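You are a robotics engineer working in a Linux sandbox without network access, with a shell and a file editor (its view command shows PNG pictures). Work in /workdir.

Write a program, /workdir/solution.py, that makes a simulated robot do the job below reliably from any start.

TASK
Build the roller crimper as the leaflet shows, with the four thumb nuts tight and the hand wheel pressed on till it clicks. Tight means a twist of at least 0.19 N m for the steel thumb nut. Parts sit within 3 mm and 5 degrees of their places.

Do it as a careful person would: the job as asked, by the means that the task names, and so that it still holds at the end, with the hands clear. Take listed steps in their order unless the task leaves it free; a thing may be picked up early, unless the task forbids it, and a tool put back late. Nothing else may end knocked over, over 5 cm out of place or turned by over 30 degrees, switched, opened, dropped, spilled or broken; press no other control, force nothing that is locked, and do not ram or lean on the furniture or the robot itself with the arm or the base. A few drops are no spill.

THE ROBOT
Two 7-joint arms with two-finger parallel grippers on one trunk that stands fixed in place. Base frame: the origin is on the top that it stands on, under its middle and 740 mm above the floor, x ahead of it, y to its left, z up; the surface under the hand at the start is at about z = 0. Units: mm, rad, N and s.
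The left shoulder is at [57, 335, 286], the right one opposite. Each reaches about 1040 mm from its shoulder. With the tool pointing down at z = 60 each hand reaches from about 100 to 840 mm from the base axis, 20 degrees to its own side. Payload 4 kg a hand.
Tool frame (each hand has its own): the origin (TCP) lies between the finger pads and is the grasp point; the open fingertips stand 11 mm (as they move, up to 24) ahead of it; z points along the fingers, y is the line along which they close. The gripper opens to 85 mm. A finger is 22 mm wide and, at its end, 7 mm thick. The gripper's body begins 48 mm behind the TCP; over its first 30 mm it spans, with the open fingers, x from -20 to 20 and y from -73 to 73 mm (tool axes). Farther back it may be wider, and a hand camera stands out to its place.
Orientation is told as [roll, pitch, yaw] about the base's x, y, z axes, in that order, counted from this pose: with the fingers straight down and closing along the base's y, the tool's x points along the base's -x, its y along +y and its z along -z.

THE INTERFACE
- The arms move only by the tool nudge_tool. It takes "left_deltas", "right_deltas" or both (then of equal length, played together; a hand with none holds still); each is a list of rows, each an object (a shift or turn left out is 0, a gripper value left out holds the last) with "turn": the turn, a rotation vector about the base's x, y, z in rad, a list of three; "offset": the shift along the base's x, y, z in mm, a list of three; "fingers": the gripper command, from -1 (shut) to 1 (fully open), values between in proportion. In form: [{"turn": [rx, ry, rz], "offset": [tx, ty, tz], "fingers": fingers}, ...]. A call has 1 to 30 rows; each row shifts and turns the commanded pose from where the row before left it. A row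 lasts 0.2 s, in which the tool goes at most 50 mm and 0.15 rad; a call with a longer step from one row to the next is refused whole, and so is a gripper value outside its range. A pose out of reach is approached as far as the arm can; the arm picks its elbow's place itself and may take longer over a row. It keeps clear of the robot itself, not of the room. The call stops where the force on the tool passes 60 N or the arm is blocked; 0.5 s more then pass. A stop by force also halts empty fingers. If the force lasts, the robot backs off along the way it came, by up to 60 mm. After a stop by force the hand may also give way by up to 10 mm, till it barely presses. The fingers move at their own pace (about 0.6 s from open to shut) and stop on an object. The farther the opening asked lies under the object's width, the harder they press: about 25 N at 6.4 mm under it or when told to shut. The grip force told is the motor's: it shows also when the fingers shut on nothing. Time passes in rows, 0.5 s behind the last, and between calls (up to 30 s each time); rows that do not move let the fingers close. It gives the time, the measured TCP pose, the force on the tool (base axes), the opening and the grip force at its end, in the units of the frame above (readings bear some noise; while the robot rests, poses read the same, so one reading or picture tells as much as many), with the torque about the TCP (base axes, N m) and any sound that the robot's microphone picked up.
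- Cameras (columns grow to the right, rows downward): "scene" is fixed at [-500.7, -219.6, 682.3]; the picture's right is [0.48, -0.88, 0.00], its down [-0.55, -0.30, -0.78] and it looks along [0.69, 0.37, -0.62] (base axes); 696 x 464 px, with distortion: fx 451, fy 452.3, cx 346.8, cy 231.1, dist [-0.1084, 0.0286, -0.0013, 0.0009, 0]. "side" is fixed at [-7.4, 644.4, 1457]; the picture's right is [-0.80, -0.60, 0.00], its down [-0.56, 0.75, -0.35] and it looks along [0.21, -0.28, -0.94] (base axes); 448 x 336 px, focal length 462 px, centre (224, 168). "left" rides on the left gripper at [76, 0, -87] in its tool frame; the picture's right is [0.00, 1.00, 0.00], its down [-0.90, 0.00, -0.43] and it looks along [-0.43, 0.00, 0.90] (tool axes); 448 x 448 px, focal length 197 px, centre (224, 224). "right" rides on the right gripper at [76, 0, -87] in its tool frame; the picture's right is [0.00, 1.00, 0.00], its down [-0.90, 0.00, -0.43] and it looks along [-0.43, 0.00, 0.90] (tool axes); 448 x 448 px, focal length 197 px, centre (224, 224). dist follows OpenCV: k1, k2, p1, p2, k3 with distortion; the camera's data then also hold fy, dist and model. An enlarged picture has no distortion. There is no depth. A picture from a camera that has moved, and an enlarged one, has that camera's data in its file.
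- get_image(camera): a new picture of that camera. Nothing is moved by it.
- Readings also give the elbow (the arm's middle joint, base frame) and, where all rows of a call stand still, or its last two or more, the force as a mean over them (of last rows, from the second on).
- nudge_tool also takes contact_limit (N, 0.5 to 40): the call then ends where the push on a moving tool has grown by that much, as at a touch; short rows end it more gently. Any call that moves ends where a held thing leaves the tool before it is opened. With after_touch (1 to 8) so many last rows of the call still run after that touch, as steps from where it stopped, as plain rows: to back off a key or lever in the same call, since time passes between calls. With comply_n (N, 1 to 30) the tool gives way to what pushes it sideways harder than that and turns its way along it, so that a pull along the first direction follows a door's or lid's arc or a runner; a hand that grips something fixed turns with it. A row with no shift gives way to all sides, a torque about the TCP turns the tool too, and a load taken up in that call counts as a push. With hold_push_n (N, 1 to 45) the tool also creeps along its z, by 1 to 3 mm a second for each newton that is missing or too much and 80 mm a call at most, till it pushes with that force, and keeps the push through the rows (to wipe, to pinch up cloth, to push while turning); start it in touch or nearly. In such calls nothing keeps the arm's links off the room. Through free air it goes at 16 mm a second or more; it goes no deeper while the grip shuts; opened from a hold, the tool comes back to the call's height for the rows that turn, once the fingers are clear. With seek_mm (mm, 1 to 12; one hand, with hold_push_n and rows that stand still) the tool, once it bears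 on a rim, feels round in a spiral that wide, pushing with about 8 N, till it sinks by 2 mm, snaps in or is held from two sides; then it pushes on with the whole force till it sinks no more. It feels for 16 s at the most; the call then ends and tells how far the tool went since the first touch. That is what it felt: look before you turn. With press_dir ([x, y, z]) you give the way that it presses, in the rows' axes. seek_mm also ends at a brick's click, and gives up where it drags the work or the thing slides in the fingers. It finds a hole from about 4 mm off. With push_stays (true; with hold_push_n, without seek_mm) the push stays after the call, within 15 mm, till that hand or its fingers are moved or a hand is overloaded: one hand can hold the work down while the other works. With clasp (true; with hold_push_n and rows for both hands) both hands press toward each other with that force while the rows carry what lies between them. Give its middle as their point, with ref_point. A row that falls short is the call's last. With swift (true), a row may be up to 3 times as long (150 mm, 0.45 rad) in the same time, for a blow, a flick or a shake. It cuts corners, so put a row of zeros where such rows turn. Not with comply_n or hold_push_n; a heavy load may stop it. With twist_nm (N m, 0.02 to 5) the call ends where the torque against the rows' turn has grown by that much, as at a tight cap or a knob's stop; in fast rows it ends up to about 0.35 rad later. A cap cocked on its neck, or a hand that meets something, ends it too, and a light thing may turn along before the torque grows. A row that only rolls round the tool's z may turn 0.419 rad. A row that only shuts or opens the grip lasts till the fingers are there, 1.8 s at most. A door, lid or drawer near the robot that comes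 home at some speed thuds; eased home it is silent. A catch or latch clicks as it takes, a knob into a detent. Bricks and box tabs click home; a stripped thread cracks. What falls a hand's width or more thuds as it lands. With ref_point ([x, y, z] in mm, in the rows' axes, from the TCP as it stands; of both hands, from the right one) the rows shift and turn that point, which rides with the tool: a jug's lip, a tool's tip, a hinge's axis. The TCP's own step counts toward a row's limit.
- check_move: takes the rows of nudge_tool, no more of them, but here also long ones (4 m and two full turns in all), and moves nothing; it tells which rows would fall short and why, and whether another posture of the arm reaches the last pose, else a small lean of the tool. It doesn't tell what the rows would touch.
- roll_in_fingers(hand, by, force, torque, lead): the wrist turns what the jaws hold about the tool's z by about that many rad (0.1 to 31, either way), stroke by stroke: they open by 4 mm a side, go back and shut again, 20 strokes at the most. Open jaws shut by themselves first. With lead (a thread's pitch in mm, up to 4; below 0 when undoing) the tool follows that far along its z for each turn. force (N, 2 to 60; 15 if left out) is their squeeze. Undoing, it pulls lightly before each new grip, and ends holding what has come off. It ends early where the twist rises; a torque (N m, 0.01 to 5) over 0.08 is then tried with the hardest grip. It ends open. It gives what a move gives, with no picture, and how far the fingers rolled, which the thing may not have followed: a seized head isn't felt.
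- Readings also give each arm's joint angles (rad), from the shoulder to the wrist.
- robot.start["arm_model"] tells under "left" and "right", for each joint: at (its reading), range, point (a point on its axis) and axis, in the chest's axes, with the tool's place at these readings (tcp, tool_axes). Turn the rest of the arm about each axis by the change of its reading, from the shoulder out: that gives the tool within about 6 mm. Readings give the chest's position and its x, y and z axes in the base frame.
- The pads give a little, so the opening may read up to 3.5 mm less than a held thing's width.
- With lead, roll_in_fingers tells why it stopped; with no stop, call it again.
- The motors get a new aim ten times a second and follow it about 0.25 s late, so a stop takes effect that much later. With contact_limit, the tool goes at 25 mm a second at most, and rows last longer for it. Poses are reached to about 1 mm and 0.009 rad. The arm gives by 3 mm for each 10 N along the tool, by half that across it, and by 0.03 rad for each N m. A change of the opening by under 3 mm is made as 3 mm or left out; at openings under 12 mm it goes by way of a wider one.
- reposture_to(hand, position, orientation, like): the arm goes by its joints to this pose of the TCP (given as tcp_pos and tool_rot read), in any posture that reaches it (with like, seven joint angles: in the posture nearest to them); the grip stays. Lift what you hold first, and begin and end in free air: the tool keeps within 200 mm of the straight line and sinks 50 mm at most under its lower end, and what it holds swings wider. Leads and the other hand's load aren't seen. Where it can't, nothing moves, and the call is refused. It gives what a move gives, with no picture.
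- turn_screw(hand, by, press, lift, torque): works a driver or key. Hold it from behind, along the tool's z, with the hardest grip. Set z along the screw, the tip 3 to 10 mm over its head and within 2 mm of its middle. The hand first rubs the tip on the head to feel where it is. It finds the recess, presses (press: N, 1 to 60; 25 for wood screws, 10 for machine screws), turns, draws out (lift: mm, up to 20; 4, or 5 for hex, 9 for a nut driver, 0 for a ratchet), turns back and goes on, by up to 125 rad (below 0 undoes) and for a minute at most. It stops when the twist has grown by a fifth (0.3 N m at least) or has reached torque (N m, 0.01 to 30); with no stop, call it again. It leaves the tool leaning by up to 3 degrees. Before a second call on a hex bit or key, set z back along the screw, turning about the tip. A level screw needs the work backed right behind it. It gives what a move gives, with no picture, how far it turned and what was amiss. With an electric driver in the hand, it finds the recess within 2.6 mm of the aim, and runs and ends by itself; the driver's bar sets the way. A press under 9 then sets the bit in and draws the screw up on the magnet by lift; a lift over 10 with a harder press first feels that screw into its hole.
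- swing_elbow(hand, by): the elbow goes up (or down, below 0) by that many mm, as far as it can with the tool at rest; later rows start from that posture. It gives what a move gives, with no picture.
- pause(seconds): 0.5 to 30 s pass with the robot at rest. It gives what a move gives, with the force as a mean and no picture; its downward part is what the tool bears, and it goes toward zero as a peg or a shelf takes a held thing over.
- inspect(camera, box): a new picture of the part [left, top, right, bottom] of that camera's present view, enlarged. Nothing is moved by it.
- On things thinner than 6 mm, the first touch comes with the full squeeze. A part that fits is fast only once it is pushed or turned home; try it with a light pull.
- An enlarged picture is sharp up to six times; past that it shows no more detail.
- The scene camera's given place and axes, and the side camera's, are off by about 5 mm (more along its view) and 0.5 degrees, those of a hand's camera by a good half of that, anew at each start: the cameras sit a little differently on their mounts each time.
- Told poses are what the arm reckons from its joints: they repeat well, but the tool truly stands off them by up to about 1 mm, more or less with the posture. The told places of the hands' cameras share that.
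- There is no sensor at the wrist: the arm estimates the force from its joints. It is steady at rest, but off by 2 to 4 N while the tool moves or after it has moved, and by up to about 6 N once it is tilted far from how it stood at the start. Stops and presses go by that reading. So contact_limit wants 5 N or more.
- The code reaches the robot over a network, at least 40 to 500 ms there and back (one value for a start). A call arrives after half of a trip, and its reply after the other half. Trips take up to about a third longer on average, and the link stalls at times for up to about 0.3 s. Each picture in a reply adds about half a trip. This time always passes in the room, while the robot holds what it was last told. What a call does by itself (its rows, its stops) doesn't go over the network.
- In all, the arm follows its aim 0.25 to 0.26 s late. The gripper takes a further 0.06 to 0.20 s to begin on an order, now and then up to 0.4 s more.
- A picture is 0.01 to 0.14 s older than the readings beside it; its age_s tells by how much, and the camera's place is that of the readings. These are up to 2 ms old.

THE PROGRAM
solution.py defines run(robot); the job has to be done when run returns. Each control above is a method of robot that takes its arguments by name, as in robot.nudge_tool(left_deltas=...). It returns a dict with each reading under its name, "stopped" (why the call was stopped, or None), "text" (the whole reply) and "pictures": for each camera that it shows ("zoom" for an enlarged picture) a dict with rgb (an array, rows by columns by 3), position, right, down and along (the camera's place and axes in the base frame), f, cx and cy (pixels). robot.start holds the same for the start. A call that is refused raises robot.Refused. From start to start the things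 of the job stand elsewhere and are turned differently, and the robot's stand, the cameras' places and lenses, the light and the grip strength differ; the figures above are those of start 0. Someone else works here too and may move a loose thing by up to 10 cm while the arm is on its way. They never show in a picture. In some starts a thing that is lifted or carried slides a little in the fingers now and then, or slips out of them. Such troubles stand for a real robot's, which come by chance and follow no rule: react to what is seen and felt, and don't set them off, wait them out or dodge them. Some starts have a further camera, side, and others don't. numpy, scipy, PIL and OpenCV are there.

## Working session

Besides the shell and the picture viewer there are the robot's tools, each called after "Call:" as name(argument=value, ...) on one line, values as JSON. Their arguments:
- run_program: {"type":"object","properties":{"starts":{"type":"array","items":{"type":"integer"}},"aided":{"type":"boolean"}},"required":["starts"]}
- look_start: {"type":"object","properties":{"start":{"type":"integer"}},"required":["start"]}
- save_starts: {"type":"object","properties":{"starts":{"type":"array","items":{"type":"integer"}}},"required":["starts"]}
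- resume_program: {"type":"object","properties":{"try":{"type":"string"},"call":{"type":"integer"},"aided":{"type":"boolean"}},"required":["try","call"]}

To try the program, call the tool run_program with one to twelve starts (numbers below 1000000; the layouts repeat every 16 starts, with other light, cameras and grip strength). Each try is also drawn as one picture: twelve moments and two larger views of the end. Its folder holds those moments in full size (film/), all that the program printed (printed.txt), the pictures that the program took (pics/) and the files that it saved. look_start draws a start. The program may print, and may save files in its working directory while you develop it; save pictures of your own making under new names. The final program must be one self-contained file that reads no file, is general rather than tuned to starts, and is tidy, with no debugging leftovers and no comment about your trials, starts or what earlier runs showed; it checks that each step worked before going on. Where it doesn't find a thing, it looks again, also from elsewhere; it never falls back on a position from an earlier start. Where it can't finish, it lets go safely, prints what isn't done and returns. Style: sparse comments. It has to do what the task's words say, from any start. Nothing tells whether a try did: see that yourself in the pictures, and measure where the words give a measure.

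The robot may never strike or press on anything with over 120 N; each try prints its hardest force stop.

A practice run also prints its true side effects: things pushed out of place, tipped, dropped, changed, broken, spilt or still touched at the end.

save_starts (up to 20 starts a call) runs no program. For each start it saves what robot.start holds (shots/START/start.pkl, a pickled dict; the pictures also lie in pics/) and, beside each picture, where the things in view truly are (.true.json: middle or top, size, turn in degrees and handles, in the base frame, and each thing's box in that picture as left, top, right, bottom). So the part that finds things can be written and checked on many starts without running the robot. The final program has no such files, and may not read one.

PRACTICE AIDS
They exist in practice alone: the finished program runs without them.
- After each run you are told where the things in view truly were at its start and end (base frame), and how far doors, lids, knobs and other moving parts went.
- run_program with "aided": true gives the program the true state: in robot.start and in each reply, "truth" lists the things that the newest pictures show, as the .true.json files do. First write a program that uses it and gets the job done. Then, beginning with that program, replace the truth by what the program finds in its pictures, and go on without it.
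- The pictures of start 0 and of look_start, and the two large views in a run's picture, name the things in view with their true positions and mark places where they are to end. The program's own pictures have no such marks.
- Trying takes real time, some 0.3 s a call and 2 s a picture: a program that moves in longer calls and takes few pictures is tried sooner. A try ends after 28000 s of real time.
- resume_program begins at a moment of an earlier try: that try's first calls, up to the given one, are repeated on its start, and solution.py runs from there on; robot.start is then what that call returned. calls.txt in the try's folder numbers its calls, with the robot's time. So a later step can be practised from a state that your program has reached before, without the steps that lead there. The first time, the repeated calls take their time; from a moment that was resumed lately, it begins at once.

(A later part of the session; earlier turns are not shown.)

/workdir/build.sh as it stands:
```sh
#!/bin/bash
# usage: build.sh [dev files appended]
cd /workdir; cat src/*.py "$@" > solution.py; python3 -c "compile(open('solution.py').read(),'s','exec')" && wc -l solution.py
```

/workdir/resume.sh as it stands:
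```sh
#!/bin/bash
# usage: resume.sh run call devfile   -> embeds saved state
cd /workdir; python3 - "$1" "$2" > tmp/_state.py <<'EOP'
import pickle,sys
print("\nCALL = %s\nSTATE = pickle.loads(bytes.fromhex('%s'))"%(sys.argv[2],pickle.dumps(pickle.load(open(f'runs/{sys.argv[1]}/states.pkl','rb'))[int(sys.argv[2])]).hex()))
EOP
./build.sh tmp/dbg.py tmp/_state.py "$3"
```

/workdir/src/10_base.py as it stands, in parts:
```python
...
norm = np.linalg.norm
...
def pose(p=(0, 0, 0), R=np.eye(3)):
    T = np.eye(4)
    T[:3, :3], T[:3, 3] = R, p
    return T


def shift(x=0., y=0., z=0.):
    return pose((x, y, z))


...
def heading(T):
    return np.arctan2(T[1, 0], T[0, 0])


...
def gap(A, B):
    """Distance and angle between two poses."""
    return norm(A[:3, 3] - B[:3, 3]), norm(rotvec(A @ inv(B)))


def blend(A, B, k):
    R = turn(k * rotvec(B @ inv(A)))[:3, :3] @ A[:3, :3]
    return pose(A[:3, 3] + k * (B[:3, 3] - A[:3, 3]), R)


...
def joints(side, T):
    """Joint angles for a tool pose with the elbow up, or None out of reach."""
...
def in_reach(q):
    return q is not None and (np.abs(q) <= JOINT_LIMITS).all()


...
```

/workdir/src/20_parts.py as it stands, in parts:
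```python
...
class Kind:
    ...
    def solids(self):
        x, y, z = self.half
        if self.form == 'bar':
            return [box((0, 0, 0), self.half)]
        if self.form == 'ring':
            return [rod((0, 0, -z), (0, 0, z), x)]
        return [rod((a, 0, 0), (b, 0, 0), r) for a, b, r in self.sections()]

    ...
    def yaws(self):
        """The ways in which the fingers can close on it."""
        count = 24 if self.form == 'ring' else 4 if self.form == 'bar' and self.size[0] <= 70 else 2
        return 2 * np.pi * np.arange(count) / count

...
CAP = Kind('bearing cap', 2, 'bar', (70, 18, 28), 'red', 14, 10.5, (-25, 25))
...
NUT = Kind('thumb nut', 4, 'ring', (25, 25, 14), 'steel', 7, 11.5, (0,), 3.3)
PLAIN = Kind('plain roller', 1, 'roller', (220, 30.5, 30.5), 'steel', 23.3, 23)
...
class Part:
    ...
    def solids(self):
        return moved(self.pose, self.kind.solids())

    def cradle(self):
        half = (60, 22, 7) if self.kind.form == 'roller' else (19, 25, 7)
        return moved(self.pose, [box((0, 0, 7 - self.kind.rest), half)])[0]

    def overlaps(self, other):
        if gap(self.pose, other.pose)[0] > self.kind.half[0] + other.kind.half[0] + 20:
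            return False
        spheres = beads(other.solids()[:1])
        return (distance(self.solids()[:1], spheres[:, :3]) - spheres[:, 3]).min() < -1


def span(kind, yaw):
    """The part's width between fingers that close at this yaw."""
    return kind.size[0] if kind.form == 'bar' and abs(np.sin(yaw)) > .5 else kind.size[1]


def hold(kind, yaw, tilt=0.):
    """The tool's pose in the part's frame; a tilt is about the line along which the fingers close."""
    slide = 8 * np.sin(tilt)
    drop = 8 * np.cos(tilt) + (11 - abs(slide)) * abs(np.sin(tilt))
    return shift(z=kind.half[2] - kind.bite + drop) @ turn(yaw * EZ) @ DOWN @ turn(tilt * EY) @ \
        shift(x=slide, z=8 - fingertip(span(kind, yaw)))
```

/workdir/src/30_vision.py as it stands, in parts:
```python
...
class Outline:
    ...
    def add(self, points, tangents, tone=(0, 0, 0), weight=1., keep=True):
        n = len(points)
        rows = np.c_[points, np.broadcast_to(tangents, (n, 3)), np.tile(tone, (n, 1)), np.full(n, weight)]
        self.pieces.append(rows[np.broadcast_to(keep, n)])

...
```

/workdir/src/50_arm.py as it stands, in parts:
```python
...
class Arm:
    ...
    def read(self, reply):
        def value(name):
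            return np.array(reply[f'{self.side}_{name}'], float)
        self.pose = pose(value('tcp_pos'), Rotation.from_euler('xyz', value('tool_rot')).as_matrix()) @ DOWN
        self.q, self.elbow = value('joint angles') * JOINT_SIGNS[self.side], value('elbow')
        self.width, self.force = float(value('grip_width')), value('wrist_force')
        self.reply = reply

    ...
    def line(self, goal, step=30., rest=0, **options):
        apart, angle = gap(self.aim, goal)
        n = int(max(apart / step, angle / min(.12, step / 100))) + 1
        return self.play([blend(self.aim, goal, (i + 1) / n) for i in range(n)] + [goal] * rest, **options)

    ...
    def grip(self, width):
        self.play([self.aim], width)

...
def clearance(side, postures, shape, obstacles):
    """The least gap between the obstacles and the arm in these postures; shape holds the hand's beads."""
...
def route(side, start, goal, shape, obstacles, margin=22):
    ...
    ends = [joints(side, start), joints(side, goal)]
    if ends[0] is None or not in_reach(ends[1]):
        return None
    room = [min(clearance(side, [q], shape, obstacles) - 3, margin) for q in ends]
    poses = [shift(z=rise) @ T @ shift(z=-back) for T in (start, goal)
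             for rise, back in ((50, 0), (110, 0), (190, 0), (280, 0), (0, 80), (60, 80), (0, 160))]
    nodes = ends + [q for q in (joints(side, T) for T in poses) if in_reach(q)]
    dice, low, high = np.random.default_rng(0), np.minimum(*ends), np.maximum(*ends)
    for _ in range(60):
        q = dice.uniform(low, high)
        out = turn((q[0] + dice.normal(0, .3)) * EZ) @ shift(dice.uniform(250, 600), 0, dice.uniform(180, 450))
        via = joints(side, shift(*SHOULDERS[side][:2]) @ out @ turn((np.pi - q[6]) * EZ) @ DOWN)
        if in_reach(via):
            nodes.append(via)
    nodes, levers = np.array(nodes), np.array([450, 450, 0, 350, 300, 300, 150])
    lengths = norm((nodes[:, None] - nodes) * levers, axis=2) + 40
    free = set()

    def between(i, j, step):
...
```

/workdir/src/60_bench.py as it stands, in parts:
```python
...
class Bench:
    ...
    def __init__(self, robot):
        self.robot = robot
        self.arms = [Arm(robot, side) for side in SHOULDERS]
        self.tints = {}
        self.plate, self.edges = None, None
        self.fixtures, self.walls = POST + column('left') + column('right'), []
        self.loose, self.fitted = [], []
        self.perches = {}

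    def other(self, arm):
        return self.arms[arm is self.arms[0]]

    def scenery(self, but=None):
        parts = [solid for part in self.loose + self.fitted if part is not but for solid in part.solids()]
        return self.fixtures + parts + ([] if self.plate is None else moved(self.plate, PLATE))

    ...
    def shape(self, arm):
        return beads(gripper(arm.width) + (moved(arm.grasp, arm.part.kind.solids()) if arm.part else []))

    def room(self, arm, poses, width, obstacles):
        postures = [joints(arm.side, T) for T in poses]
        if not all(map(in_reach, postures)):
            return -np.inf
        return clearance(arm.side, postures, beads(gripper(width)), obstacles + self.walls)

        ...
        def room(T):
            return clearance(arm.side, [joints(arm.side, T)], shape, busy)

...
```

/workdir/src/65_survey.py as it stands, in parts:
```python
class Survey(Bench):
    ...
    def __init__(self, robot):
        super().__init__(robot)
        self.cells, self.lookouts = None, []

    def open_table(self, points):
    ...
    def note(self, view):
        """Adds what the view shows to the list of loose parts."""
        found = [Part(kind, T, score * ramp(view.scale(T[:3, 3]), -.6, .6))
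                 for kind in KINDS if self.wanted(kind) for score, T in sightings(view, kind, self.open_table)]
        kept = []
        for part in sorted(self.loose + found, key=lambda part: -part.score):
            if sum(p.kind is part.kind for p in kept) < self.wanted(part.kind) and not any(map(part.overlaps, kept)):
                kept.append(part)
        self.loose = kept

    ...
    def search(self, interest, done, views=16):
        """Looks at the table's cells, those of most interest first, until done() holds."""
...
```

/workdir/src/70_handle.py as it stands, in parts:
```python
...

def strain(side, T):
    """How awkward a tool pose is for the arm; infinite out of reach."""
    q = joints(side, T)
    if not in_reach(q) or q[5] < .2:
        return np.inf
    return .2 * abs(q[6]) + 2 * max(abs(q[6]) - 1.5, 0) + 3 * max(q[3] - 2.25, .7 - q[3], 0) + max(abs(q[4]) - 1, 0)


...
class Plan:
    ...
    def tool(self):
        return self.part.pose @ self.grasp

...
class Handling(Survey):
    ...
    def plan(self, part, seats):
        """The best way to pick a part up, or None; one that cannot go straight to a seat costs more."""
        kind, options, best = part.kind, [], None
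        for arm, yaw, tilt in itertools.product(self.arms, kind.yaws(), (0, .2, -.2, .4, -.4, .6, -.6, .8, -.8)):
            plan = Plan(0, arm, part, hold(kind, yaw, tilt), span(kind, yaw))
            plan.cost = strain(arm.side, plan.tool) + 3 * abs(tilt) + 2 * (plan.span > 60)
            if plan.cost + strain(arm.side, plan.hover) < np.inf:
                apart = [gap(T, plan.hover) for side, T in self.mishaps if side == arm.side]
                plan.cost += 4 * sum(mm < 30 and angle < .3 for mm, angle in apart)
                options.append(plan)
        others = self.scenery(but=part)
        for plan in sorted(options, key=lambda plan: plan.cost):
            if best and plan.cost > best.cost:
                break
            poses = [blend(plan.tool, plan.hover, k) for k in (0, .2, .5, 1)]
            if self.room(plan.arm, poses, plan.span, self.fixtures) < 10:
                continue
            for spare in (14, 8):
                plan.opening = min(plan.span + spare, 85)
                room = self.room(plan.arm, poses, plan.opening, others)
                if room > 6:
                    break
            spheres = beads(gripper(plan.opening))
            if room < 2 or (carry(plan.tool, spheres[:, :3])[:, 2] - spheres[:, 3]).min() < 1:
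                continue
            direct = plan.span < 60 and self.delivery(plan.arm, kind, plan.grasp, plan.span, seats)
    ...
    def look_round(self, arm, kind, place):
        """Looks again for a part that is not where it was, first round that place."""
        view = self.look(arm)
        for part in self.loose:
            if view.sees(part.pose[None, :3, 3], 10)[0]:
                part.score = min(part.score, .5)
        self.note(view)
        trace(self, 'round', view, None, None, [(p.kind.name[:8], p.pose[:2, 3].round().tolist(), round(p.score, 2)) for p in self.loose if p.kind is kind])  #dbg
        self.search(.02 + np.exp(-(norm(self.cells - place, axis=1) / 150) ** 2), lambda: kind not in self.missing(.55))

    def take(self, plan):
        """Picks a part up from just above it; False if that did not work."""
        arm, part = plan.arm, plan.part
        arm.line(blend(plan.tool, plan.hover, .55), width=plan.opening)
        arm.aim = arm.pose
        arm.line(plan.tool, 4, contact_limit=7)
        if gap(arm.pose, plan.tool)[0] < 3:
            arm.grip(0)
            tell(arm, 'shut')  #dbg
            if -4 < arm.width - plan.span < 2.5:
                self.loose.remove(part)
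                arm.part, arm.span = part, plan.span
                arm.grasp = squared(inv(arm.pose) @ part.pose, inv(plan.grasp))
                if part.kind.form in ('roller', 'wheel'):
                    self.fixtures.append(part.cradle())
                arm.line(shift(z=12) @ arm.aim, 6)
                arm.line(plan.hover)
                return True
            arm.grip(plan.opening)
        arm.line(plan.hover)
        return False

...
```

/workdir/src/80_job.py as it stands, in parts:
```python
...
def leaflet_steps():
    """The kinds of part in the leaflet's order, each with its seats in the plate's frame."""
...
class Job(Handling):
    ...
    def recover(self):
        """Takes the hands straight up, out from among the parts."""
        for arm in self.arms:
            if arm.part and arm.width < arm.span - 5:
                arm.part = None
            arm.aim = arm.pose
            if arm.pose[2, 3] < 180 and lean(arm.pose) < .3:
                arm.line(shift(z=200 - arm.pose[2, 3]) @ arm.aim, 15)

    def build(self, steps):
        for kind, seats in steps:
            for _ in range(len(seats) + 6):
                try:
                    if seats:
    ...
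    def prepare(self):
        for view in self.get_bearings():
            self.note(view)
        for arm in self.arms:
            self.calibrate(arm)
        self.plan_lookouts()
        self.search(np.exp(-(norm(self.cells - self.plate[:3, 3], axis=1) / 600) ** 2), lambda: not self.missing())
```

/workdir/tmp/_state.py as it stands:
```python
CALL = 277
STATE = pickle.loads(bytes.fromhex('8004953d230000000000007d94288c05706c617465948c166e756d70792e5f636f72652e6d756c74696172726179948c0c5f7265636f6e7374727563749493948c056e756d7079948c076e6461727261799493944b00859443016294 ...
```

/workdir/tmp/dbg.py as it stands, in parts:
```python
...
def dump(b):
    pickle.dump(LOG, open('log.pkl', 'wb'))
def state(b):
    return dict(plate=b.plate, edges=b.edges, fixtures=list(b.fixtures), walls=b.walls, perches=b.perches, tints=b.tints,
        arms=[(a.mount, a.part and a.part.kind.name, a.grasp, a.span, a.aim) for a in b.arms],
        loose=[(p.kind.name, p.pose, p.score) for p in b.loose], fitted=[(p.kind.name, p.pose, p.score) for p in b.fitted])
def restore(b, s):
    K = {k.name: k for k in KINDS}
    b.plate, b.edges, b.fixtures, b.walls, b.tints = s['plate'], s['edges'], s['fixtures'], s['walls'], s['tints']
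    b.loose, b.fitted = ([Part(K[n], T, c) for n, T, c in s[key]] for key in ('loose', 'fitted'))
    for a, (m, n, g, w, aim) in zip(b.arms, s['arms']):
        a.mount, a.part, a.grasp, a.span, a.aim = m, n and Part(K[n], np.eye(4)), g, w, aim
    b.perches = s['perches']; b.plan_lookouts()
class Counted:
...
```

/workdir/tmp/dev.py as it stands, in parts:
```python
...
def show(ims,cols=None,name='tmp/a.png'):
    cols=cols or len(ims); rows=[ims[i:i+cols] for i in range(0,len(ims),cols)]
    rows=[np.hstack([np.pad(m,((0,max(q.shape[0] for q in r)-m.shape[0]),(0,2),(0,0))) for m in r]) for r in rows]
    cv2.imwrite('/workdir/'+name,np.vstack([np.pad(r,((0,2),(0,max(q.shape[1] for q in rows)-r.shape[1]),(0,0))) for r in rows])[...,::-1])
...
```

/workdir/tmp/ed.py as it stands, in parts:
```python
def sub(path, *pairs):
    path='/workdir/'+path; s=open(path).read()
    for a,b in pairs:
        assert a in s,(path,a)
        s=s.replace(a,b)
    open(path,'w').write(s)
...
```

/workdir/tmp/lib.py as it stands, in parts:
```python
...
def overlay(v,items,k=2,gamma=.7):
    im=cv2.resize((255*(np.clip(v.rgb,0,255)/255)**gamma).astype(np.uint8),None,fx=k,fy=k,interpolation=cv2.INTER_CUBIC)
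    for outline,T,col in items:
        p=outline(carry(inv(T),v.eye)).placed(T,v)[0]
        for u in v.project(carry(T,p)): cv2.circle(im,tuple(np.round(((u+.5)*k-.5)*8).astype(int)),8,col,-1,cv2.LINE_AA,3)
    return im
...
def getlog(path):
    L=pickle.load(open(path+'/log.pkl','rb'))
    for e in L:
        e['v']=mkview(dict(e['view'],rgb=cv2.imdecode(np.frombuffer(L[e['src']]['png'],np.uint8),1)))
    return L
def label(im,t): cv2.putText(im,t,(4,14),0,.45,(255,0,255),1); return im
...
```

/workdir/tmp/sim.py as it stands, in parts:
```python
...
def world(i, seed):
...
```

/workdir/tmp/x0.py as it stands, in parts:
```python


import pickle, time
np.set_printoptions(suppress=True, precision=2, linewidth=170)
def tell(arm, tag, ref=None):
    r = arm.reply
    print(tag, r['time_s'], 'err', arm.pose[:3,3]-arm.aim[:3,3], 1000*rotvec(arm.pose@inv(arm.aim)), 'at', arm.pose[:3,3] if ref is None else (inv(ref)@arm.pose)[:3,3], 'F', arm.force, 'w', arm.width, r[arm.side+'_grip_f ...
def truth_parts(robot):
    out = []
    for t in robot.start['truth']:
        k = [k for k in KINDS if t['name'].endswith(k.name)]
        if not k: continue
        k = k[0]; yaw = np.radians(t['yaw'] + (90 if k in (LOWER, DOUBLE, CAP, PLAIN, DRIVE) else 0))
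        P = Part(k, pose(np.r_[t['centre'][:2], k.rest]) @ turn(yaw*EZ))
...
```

```bash
cd /workdir && cat > tmp/p2.py <<'EOF'
exec(open('/workdir/tmp/sim.py').read().split("if __name__")[0])
r, b = world(7, 0)
for p in b.loose: print(p.kind.name, p.pose[:2,3].round(), round(np.degrees(heading(p.pose))))
p = [p for p in b.loose if p.kind is PLAIN][0]
for tilt in (0, -.1, -.2):
    plan = Plan(0, b.arms[0], p, hold(PLAIN, np.pi, tilt), 30.5)
    print(tilt, joints('left', plan.tool), joints('left', plan.hover))
    poses = [blend(plan.tool, plan.hover, k) for k in (0, .2, .5, 1)]
    print([(q.kind.name, round(b.room(b.arms[0], poses, 38.5, q.solids()))) for q in b.loose if q is not p and gap(q.pose, p.pose)[0] < 200] if tilt else '')
for i, kind, xy in ((0, NUT, (-96, 0)), (6, CAP, (-118, -45))):
    r, b = world(i, 0); seats = dict(leaflet_steps())[kind]
    p = min((p for p in b.loose if p.kind is kind), key=lambda p: norm(p.pose[:2,3] - xy)); pl = b.plan(p, seats)
    print(i, pl.arm.side, pl.cost, pl.tool[:3].round(2), joints(pl.arm.side, pl.tool), joints(pl.arm.side, pl.hover))
    obs = b.scenery() + b.walls; sh = b.shape(pl.arm)
    for name, o in (('scene', obs), ('head', [b.HEADROOM])):
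        print(name, clearance(pl.arm.side, [joints(pl.arm.side, pl.hover)], sh, o))
    for rise, back in ((50, 0), (110, 0), (190, 0), (280, 0), (0, 80), (60, 80), (0, 160)):
        q = joints(pl.arm.side, shift(z=rise) @ pl.hover @ shift(z=-back)); print(rise, back, q, in_reach(q) and clearance(pl.arm.side, [q], sh, obs))
    print(pl.arm.q, pl.arm.pose[:3,3])
EOF
python3 tmp/p2.py
```

```text
lower bearing block [219.   0.] -81
lower bearing block [132. 245.] -132
plain roller [309. 393.] 0
double bearing block [440. 149.] -119
double bearing block [   4. -113.] -62
drive roller [366. 460.] -3
bearing cap [ 174. -328.] -52
bearing cap [227. -96.] 71
spring bush [531. -59.] 161
spring bush [434. 346.] -32
spring bush [372. -72.] 175
spring bush [475. -80.] -10
feed table [343. 540.] -13
depth stop [336. 650.] -148
thumb nut [438.  73.] 95
thumb nut [ 234. -370.] 69
thumb nut [340. -22.] 0
thumb nut [ 457. -260.] 0
hand wheel [ 400. -179.] 78
0 [0.25 0.49 0.   2.46 0.   0.19 0.25] [ 0.25  0.1   0.    2.29 -0.    0.75  0.25]

-0.1 [0.22 0.52 0.   2.37 0.06 0.36 0.16] [0.21 0.19 0.   2.18 0.03 0.87 0.19]
[('drive roller', 22), ('spring bush', 105), ('feed table', 82)]
-0.2 [0.2  0.56 0.   2.27 0.08 0.51 0.12] [0.18 0.29 0.   2.06 0.04 0.99 0.16]
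[('drive roller', 22), ('spring bush', 95), ('feed table', 81)]
0 right 8.464149828597606 [[  -0.68    0.19    0.7  -103.25]
 [   0.13    0.98   -0.14    1.41]
 [  -0.72    0.     -0.7    27.02]] [ 2.37  1.02  0.    1.53 -0.42  1.32 -0.32] [ 2.44  1.    0.    1.21 -0.36  1.66 -0.4 ]
scene 23.98555270585325
head 39.915299221923476
50 0 [ 2.44  0.93  0.    1.19 -0.36  1.75 -0.44] 23.98555270585325
110 0 [ 2.44  0.86  0.    1.13 -0.37  1.87 -0.48] 23.98555270585325
190 0 [ 2.44  0.79  0.    1.   -0.4   2.05 -0.56] False
280 0 [ 2.44  0.77  0.    0.75 -0.48  2.29 -0.7 ] False
0 80 [ 2.49  1.05  0.    0.9  -0.35  1.92 -0.46] -24.144482508051624
60 80 [ 2.49  0.99  0.    0.82 -0.37  2.04 -0.51] False
0 160 [ 2.52  1.21  0.    0.34 -0.41  2.29 -0.59] False
[ 0.9   0.06  0.    1.53 -0.    1.55 -0.  ] [272.59 -64.66 390.  ]
6 right 9.314128024482839 [[  -0.79   -0.52    0.33 -118.31]
 [  -0.47    0.86    0.2   -45.19]
 [  -0.39    0.     -0.92   36.8 ]] [ 2.47  0.66  0.    2.15 -0.7   0.6  -0.57] [ 2.56  0.47  0.    2.05 -0.48  0.86 -0.76]
scene 45.79510760891654
head 50.46830094530566
50 0 [ 2.56  0.37  0.    1.99 -0.43  1.   -0.85] 57.76065098259913
110 0 [ 2.56  0.27  0.    1.9  -0.39  1.18 -0.94] 62.12141337447255
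190 0 [ 2.56  0.18  0.    1.73 -0.36  1.42 -1.03] 55.331672518207924
280 0 [ 2.56  0.14  0.    1.49 -0.36  1.68 -1.13] 40.62237888932651
0 80 [ 2.63  0.36  0.    1.91 -0.39  1.11 -0.83] 39.55264451522521
60 80 [ 2.63  0.27  0.    1.81 -0.36  1.29 -0.91] 39.552644515225325
0 160 [ 2.7   0.29  0.    1.73 -0.34  1.36 -0.87] 9.460705789896906
[ 0.61  0.06  0.    1.53  0.    1.55 -0.  ] [ 339.2  -135.96  390.  ]
```

```bash
cd /workdir && cat > tmp/v3.py <<'EOF'
exec(open('/workdir/tmp/lib.py').read())
L=getlog('runs/023_start5'); ims=[]; seen=set()
for i,e in enumerate(L):
    if e['tag'] in ('fitted','in hand') and (e['kind'],e['tag']) not in seen and e['kind'] not in ('plain roller','drive roller'):
        seen.add((e['kind'],e['tag'])); ims.append(label(cv2.resize(overlay(e['v'],[],1,.7),(380,380)),f"{i} {e['kind']}"))
show(ims,4)
EOF
python3 tmp/v3.py
```

```text
(no output)
```

View /workdir/tmp/a.png

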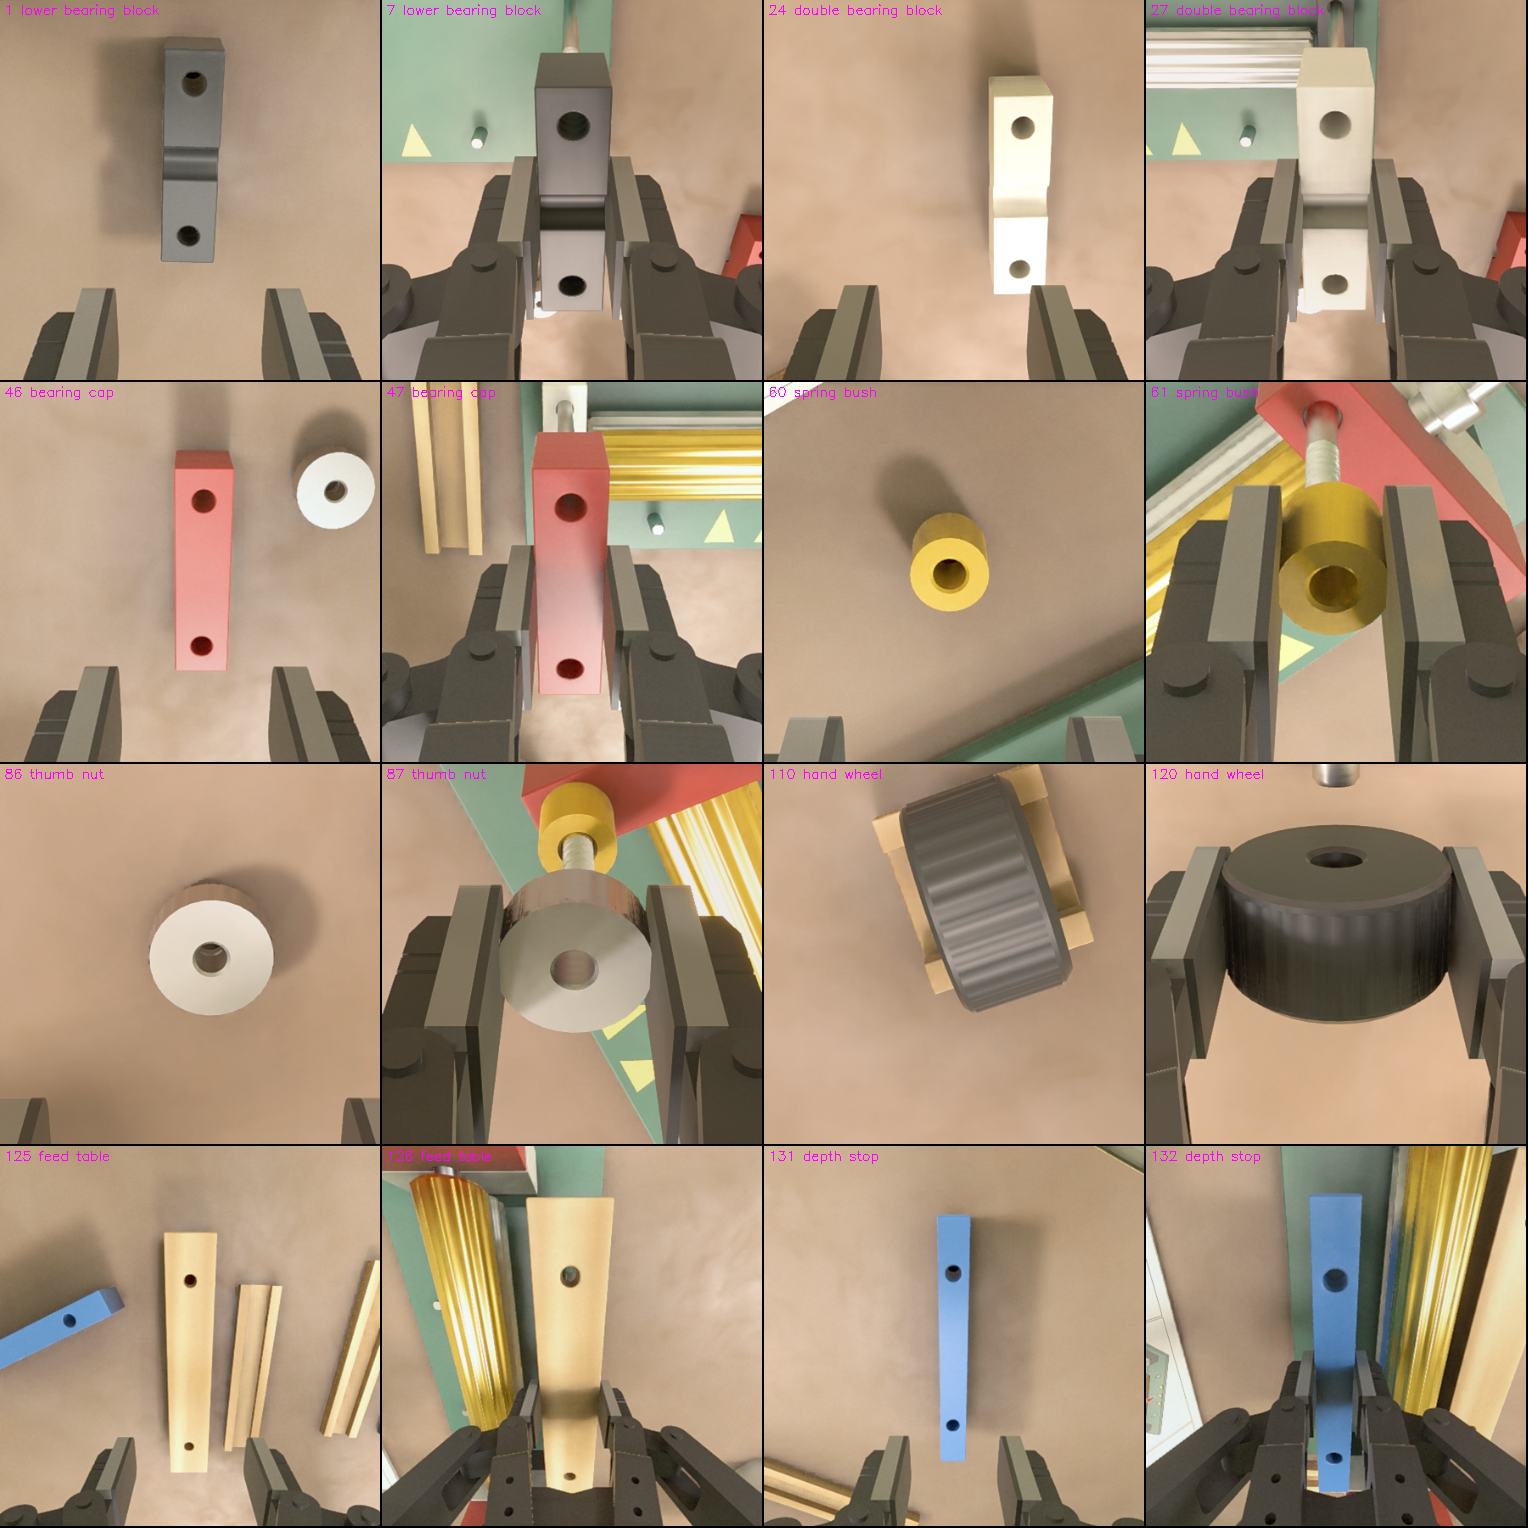

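```bash
cd /workdir && cat > tmp/e1.py <<'EOF'
exec(open('/workdir/tmp/ed.py').read())
sub('src/60_bench.py',
("        self.loose, self.fitted = [], []\n", "        self.loose, self.fitted, self.cradles = [], [], {}\n"),
("""        return self.fixtures + parts + (""", """        parts += [solid for kind, solid in self.cradles.items() if not but or but.kind is not kind]
        return self.fixtures + parts + ("""))
sub('src/70_handle.py',
("self.fixtures.append(part.cradle())", "self.cradles.setdefault(part.kind, part.cradle())"),
("""        for arm, yaw, tilt in itertools.product(self.arms, kind.yaws(), (0, .2, -.2, .4, -.4, .6, -.6, .8, -.8)):
            plan = Plan(0, arm, part, hold(kind, yaw, tilt), span(kind, yaw))
            plan.cost = strain(arm.side, plan.tool) + 3 * abs(tilt) + 2 * (plan.span > 60)
""", """        offsets = (0, 12, -12) if kind.size[0] > 100 else (0,)
        for arm, yaw, tilt, x in itertools.product(self.arms, kind.yaws(), TILTS, offsets):
            plan = Plan(0, arm, part, shift(x) @ hold(kind, yaw, tilt), span(kind, yaw))
            plan.cost = strain(arm.side, plan.tool) + 3 * abs(tilt) + 2 * (plan.span > 60) + .2 * abs(x)
"""),
("""            if self.room(plan.arm, poses, plan.span, self.fixtures) < 10:
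                continue
""", """            plan.cost += .5 * max(14 - self.room(plan.arm, poses, plan.span, self.fixtures), 0)
            if plan.cost == np.inf:
                continue
"""),
("def strain(side, T):", "TILTS = (0, .1, -.1, .2, -.2, .3, -.3, .4, -.4, .6, -.6, .8, -.8)\n\n\ndef strain(side, T):"),
("""            self.loose.remove(part)
            self.look_round(""", """            self.loose.remove(part)
            self.phantoms += [part] * (part.score < .55)
            self.look_round("""),
("        self.search(.02 + np", "        self.search(.02 + np"))
sub('src/65_survey.py',
("        self.cells, self.lookouts = None, []\n", "        self.cells, self.lookouts, self.phantoms = None, [], []\n"),
("        kept = []\n", """        found = [part for part in found if part.score > .6 or
                 not any(other.kind is part.kind and other.overlaps(part) for other in self.phantoms)]
        kept = []
"""))
sub('src/50_arm.py',
("dice.uniform(250, 600), 0,", "dice.uniform(150, 600), 0,"),
("for _ in range(60):", "for _ in range(80):"))
sub('src/80_job.py',
("""            if arm.part and arm.width < arm.span - 5:
                arm.part = None
            arm.aim = arm.pose
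""", """            arm.aim = arm.pose
"""),
("""                arm.line(shift(z=200 - arm.pose[2, 3]) @ arm.aim, 15)
""", """                arm.line(shift(z=200 - arm.pose[2, 3]) @ arm.aim, 15)
            if arm.part and arm.width < arm.span - 5:
                kind, arm.part = arm.part.kind, None
                arm.grip(85)
                self.look_round(arm, kind, arm.pose[:3, 3] * [1, 1, 0])
"""))
sub('tmp/dbg.py', ("perches=b.perches,", "perches=b.perches, cradles={k.name: s for k, s in b.cradles.items()},"),
("b.perches = s['perches'];", "b.cradles = {K[n]: c for n, c in s.get('cradles', {}).items()}; b.perches = s['perches'];"))
EOF
python3 tmp/e1.py && (python3 tmp/sim.py 0 0 3 7 > tmp/s1.txt & python3 tmp/sim.py 0 6 8 12 > tmp/s2.txt; wait; cat tmp/s1.txt tmp/s2.txt)
```

```text
0 ok time 249 robot 365 {'other': 19, 'fix': 7} [] relays 2 tilts ['0.4', '0.2', '0.1', '0.4', '0.4', '0.2', '0.8', '0.1']
3 ok time 74 robot 369 {'other': 15, 'fix': 5} [] relays 2 tilts ['0.1', '0.1', '0.2', '0.4', '0.1', '0.3', '0.1', '0.6']
7 ok time 31 robot 306 {'other': 13, 'fix': 14} [] relays 0 tilts ['0.4', '0.1', '0.1', '0.1', '0.1', '0.1']
6 ok time 70 robot 310 {'other': 0, 'fix': 4} [] relays 0 tilts ['0.6', '0.4', '0.1']
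8 FAIL the hand wheel could not be fitted time 72 robot 279 {'other': 18, 'fix': 9} [] relays 0 tilts ['0.1', '0.3', '0.2', '0.2', '0.1', '0.6', '0.2', '0.2', '0.2', '0.3']
      plan thumb nut left [  96. -247.] 2.53 0.3 39 True | Trying again: no hand wheel is found within reach.
12 ok time 22 robot 298 {'other': 52, 'fix': 37} [] relays 0 tilts ['0.2', '0.1']
```

```bash
cd /workdir && cat > tmp/x5.py <<'EOF'


def logged(b, work):
    import contextlib, traceback
    with open('log.txt', 'w', buffering=1) as f, contextlib.redirect_stdout(f):
        try: work(); print('DONE')
        except Exception as e: traceback.print_exc(file=f); print('FAILED', repr(e))
    dump(b)
    L = open('log.txt').read().split('\n')
    print('\n'.join([l[:90] for l in L if l.startswith('Trying')][:4] + L[-2:-1]))
def run(robot):
    b = Job(Counted(robot))
    logged(b, lambda: (b.prepare(), b.build(leaflet_steps())))
EOF
cat > tmp/x6.py <<'EOF'


def run(robot):
    b = Job(Counted(robot, CALL)); restore(b, STATE)
    logged(b, lambda: b.build([(kind, [s for s in seats if not any(p.kind is kind and gap(p.pose, b.plate @ s)[0] < 5 for p in b.fitted)]) for kind, seats in leaflet_steps()]))
EOF
sed -i 's#tmp/_state.py "$3"#tmp/_state.py tmp/x5.py "${@:3}"#' resume.sh
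cat > tmp/quick.py <<'EOF'


def _quick(self, arm, target):
    arm.part = None; arm.grip(arm.span + 10)
Job.tighten = _quick
EOF
./build.sh tmp/dbg.py tmp/x5.py tmp/quick.py
```

```text
1555 solution.py
```

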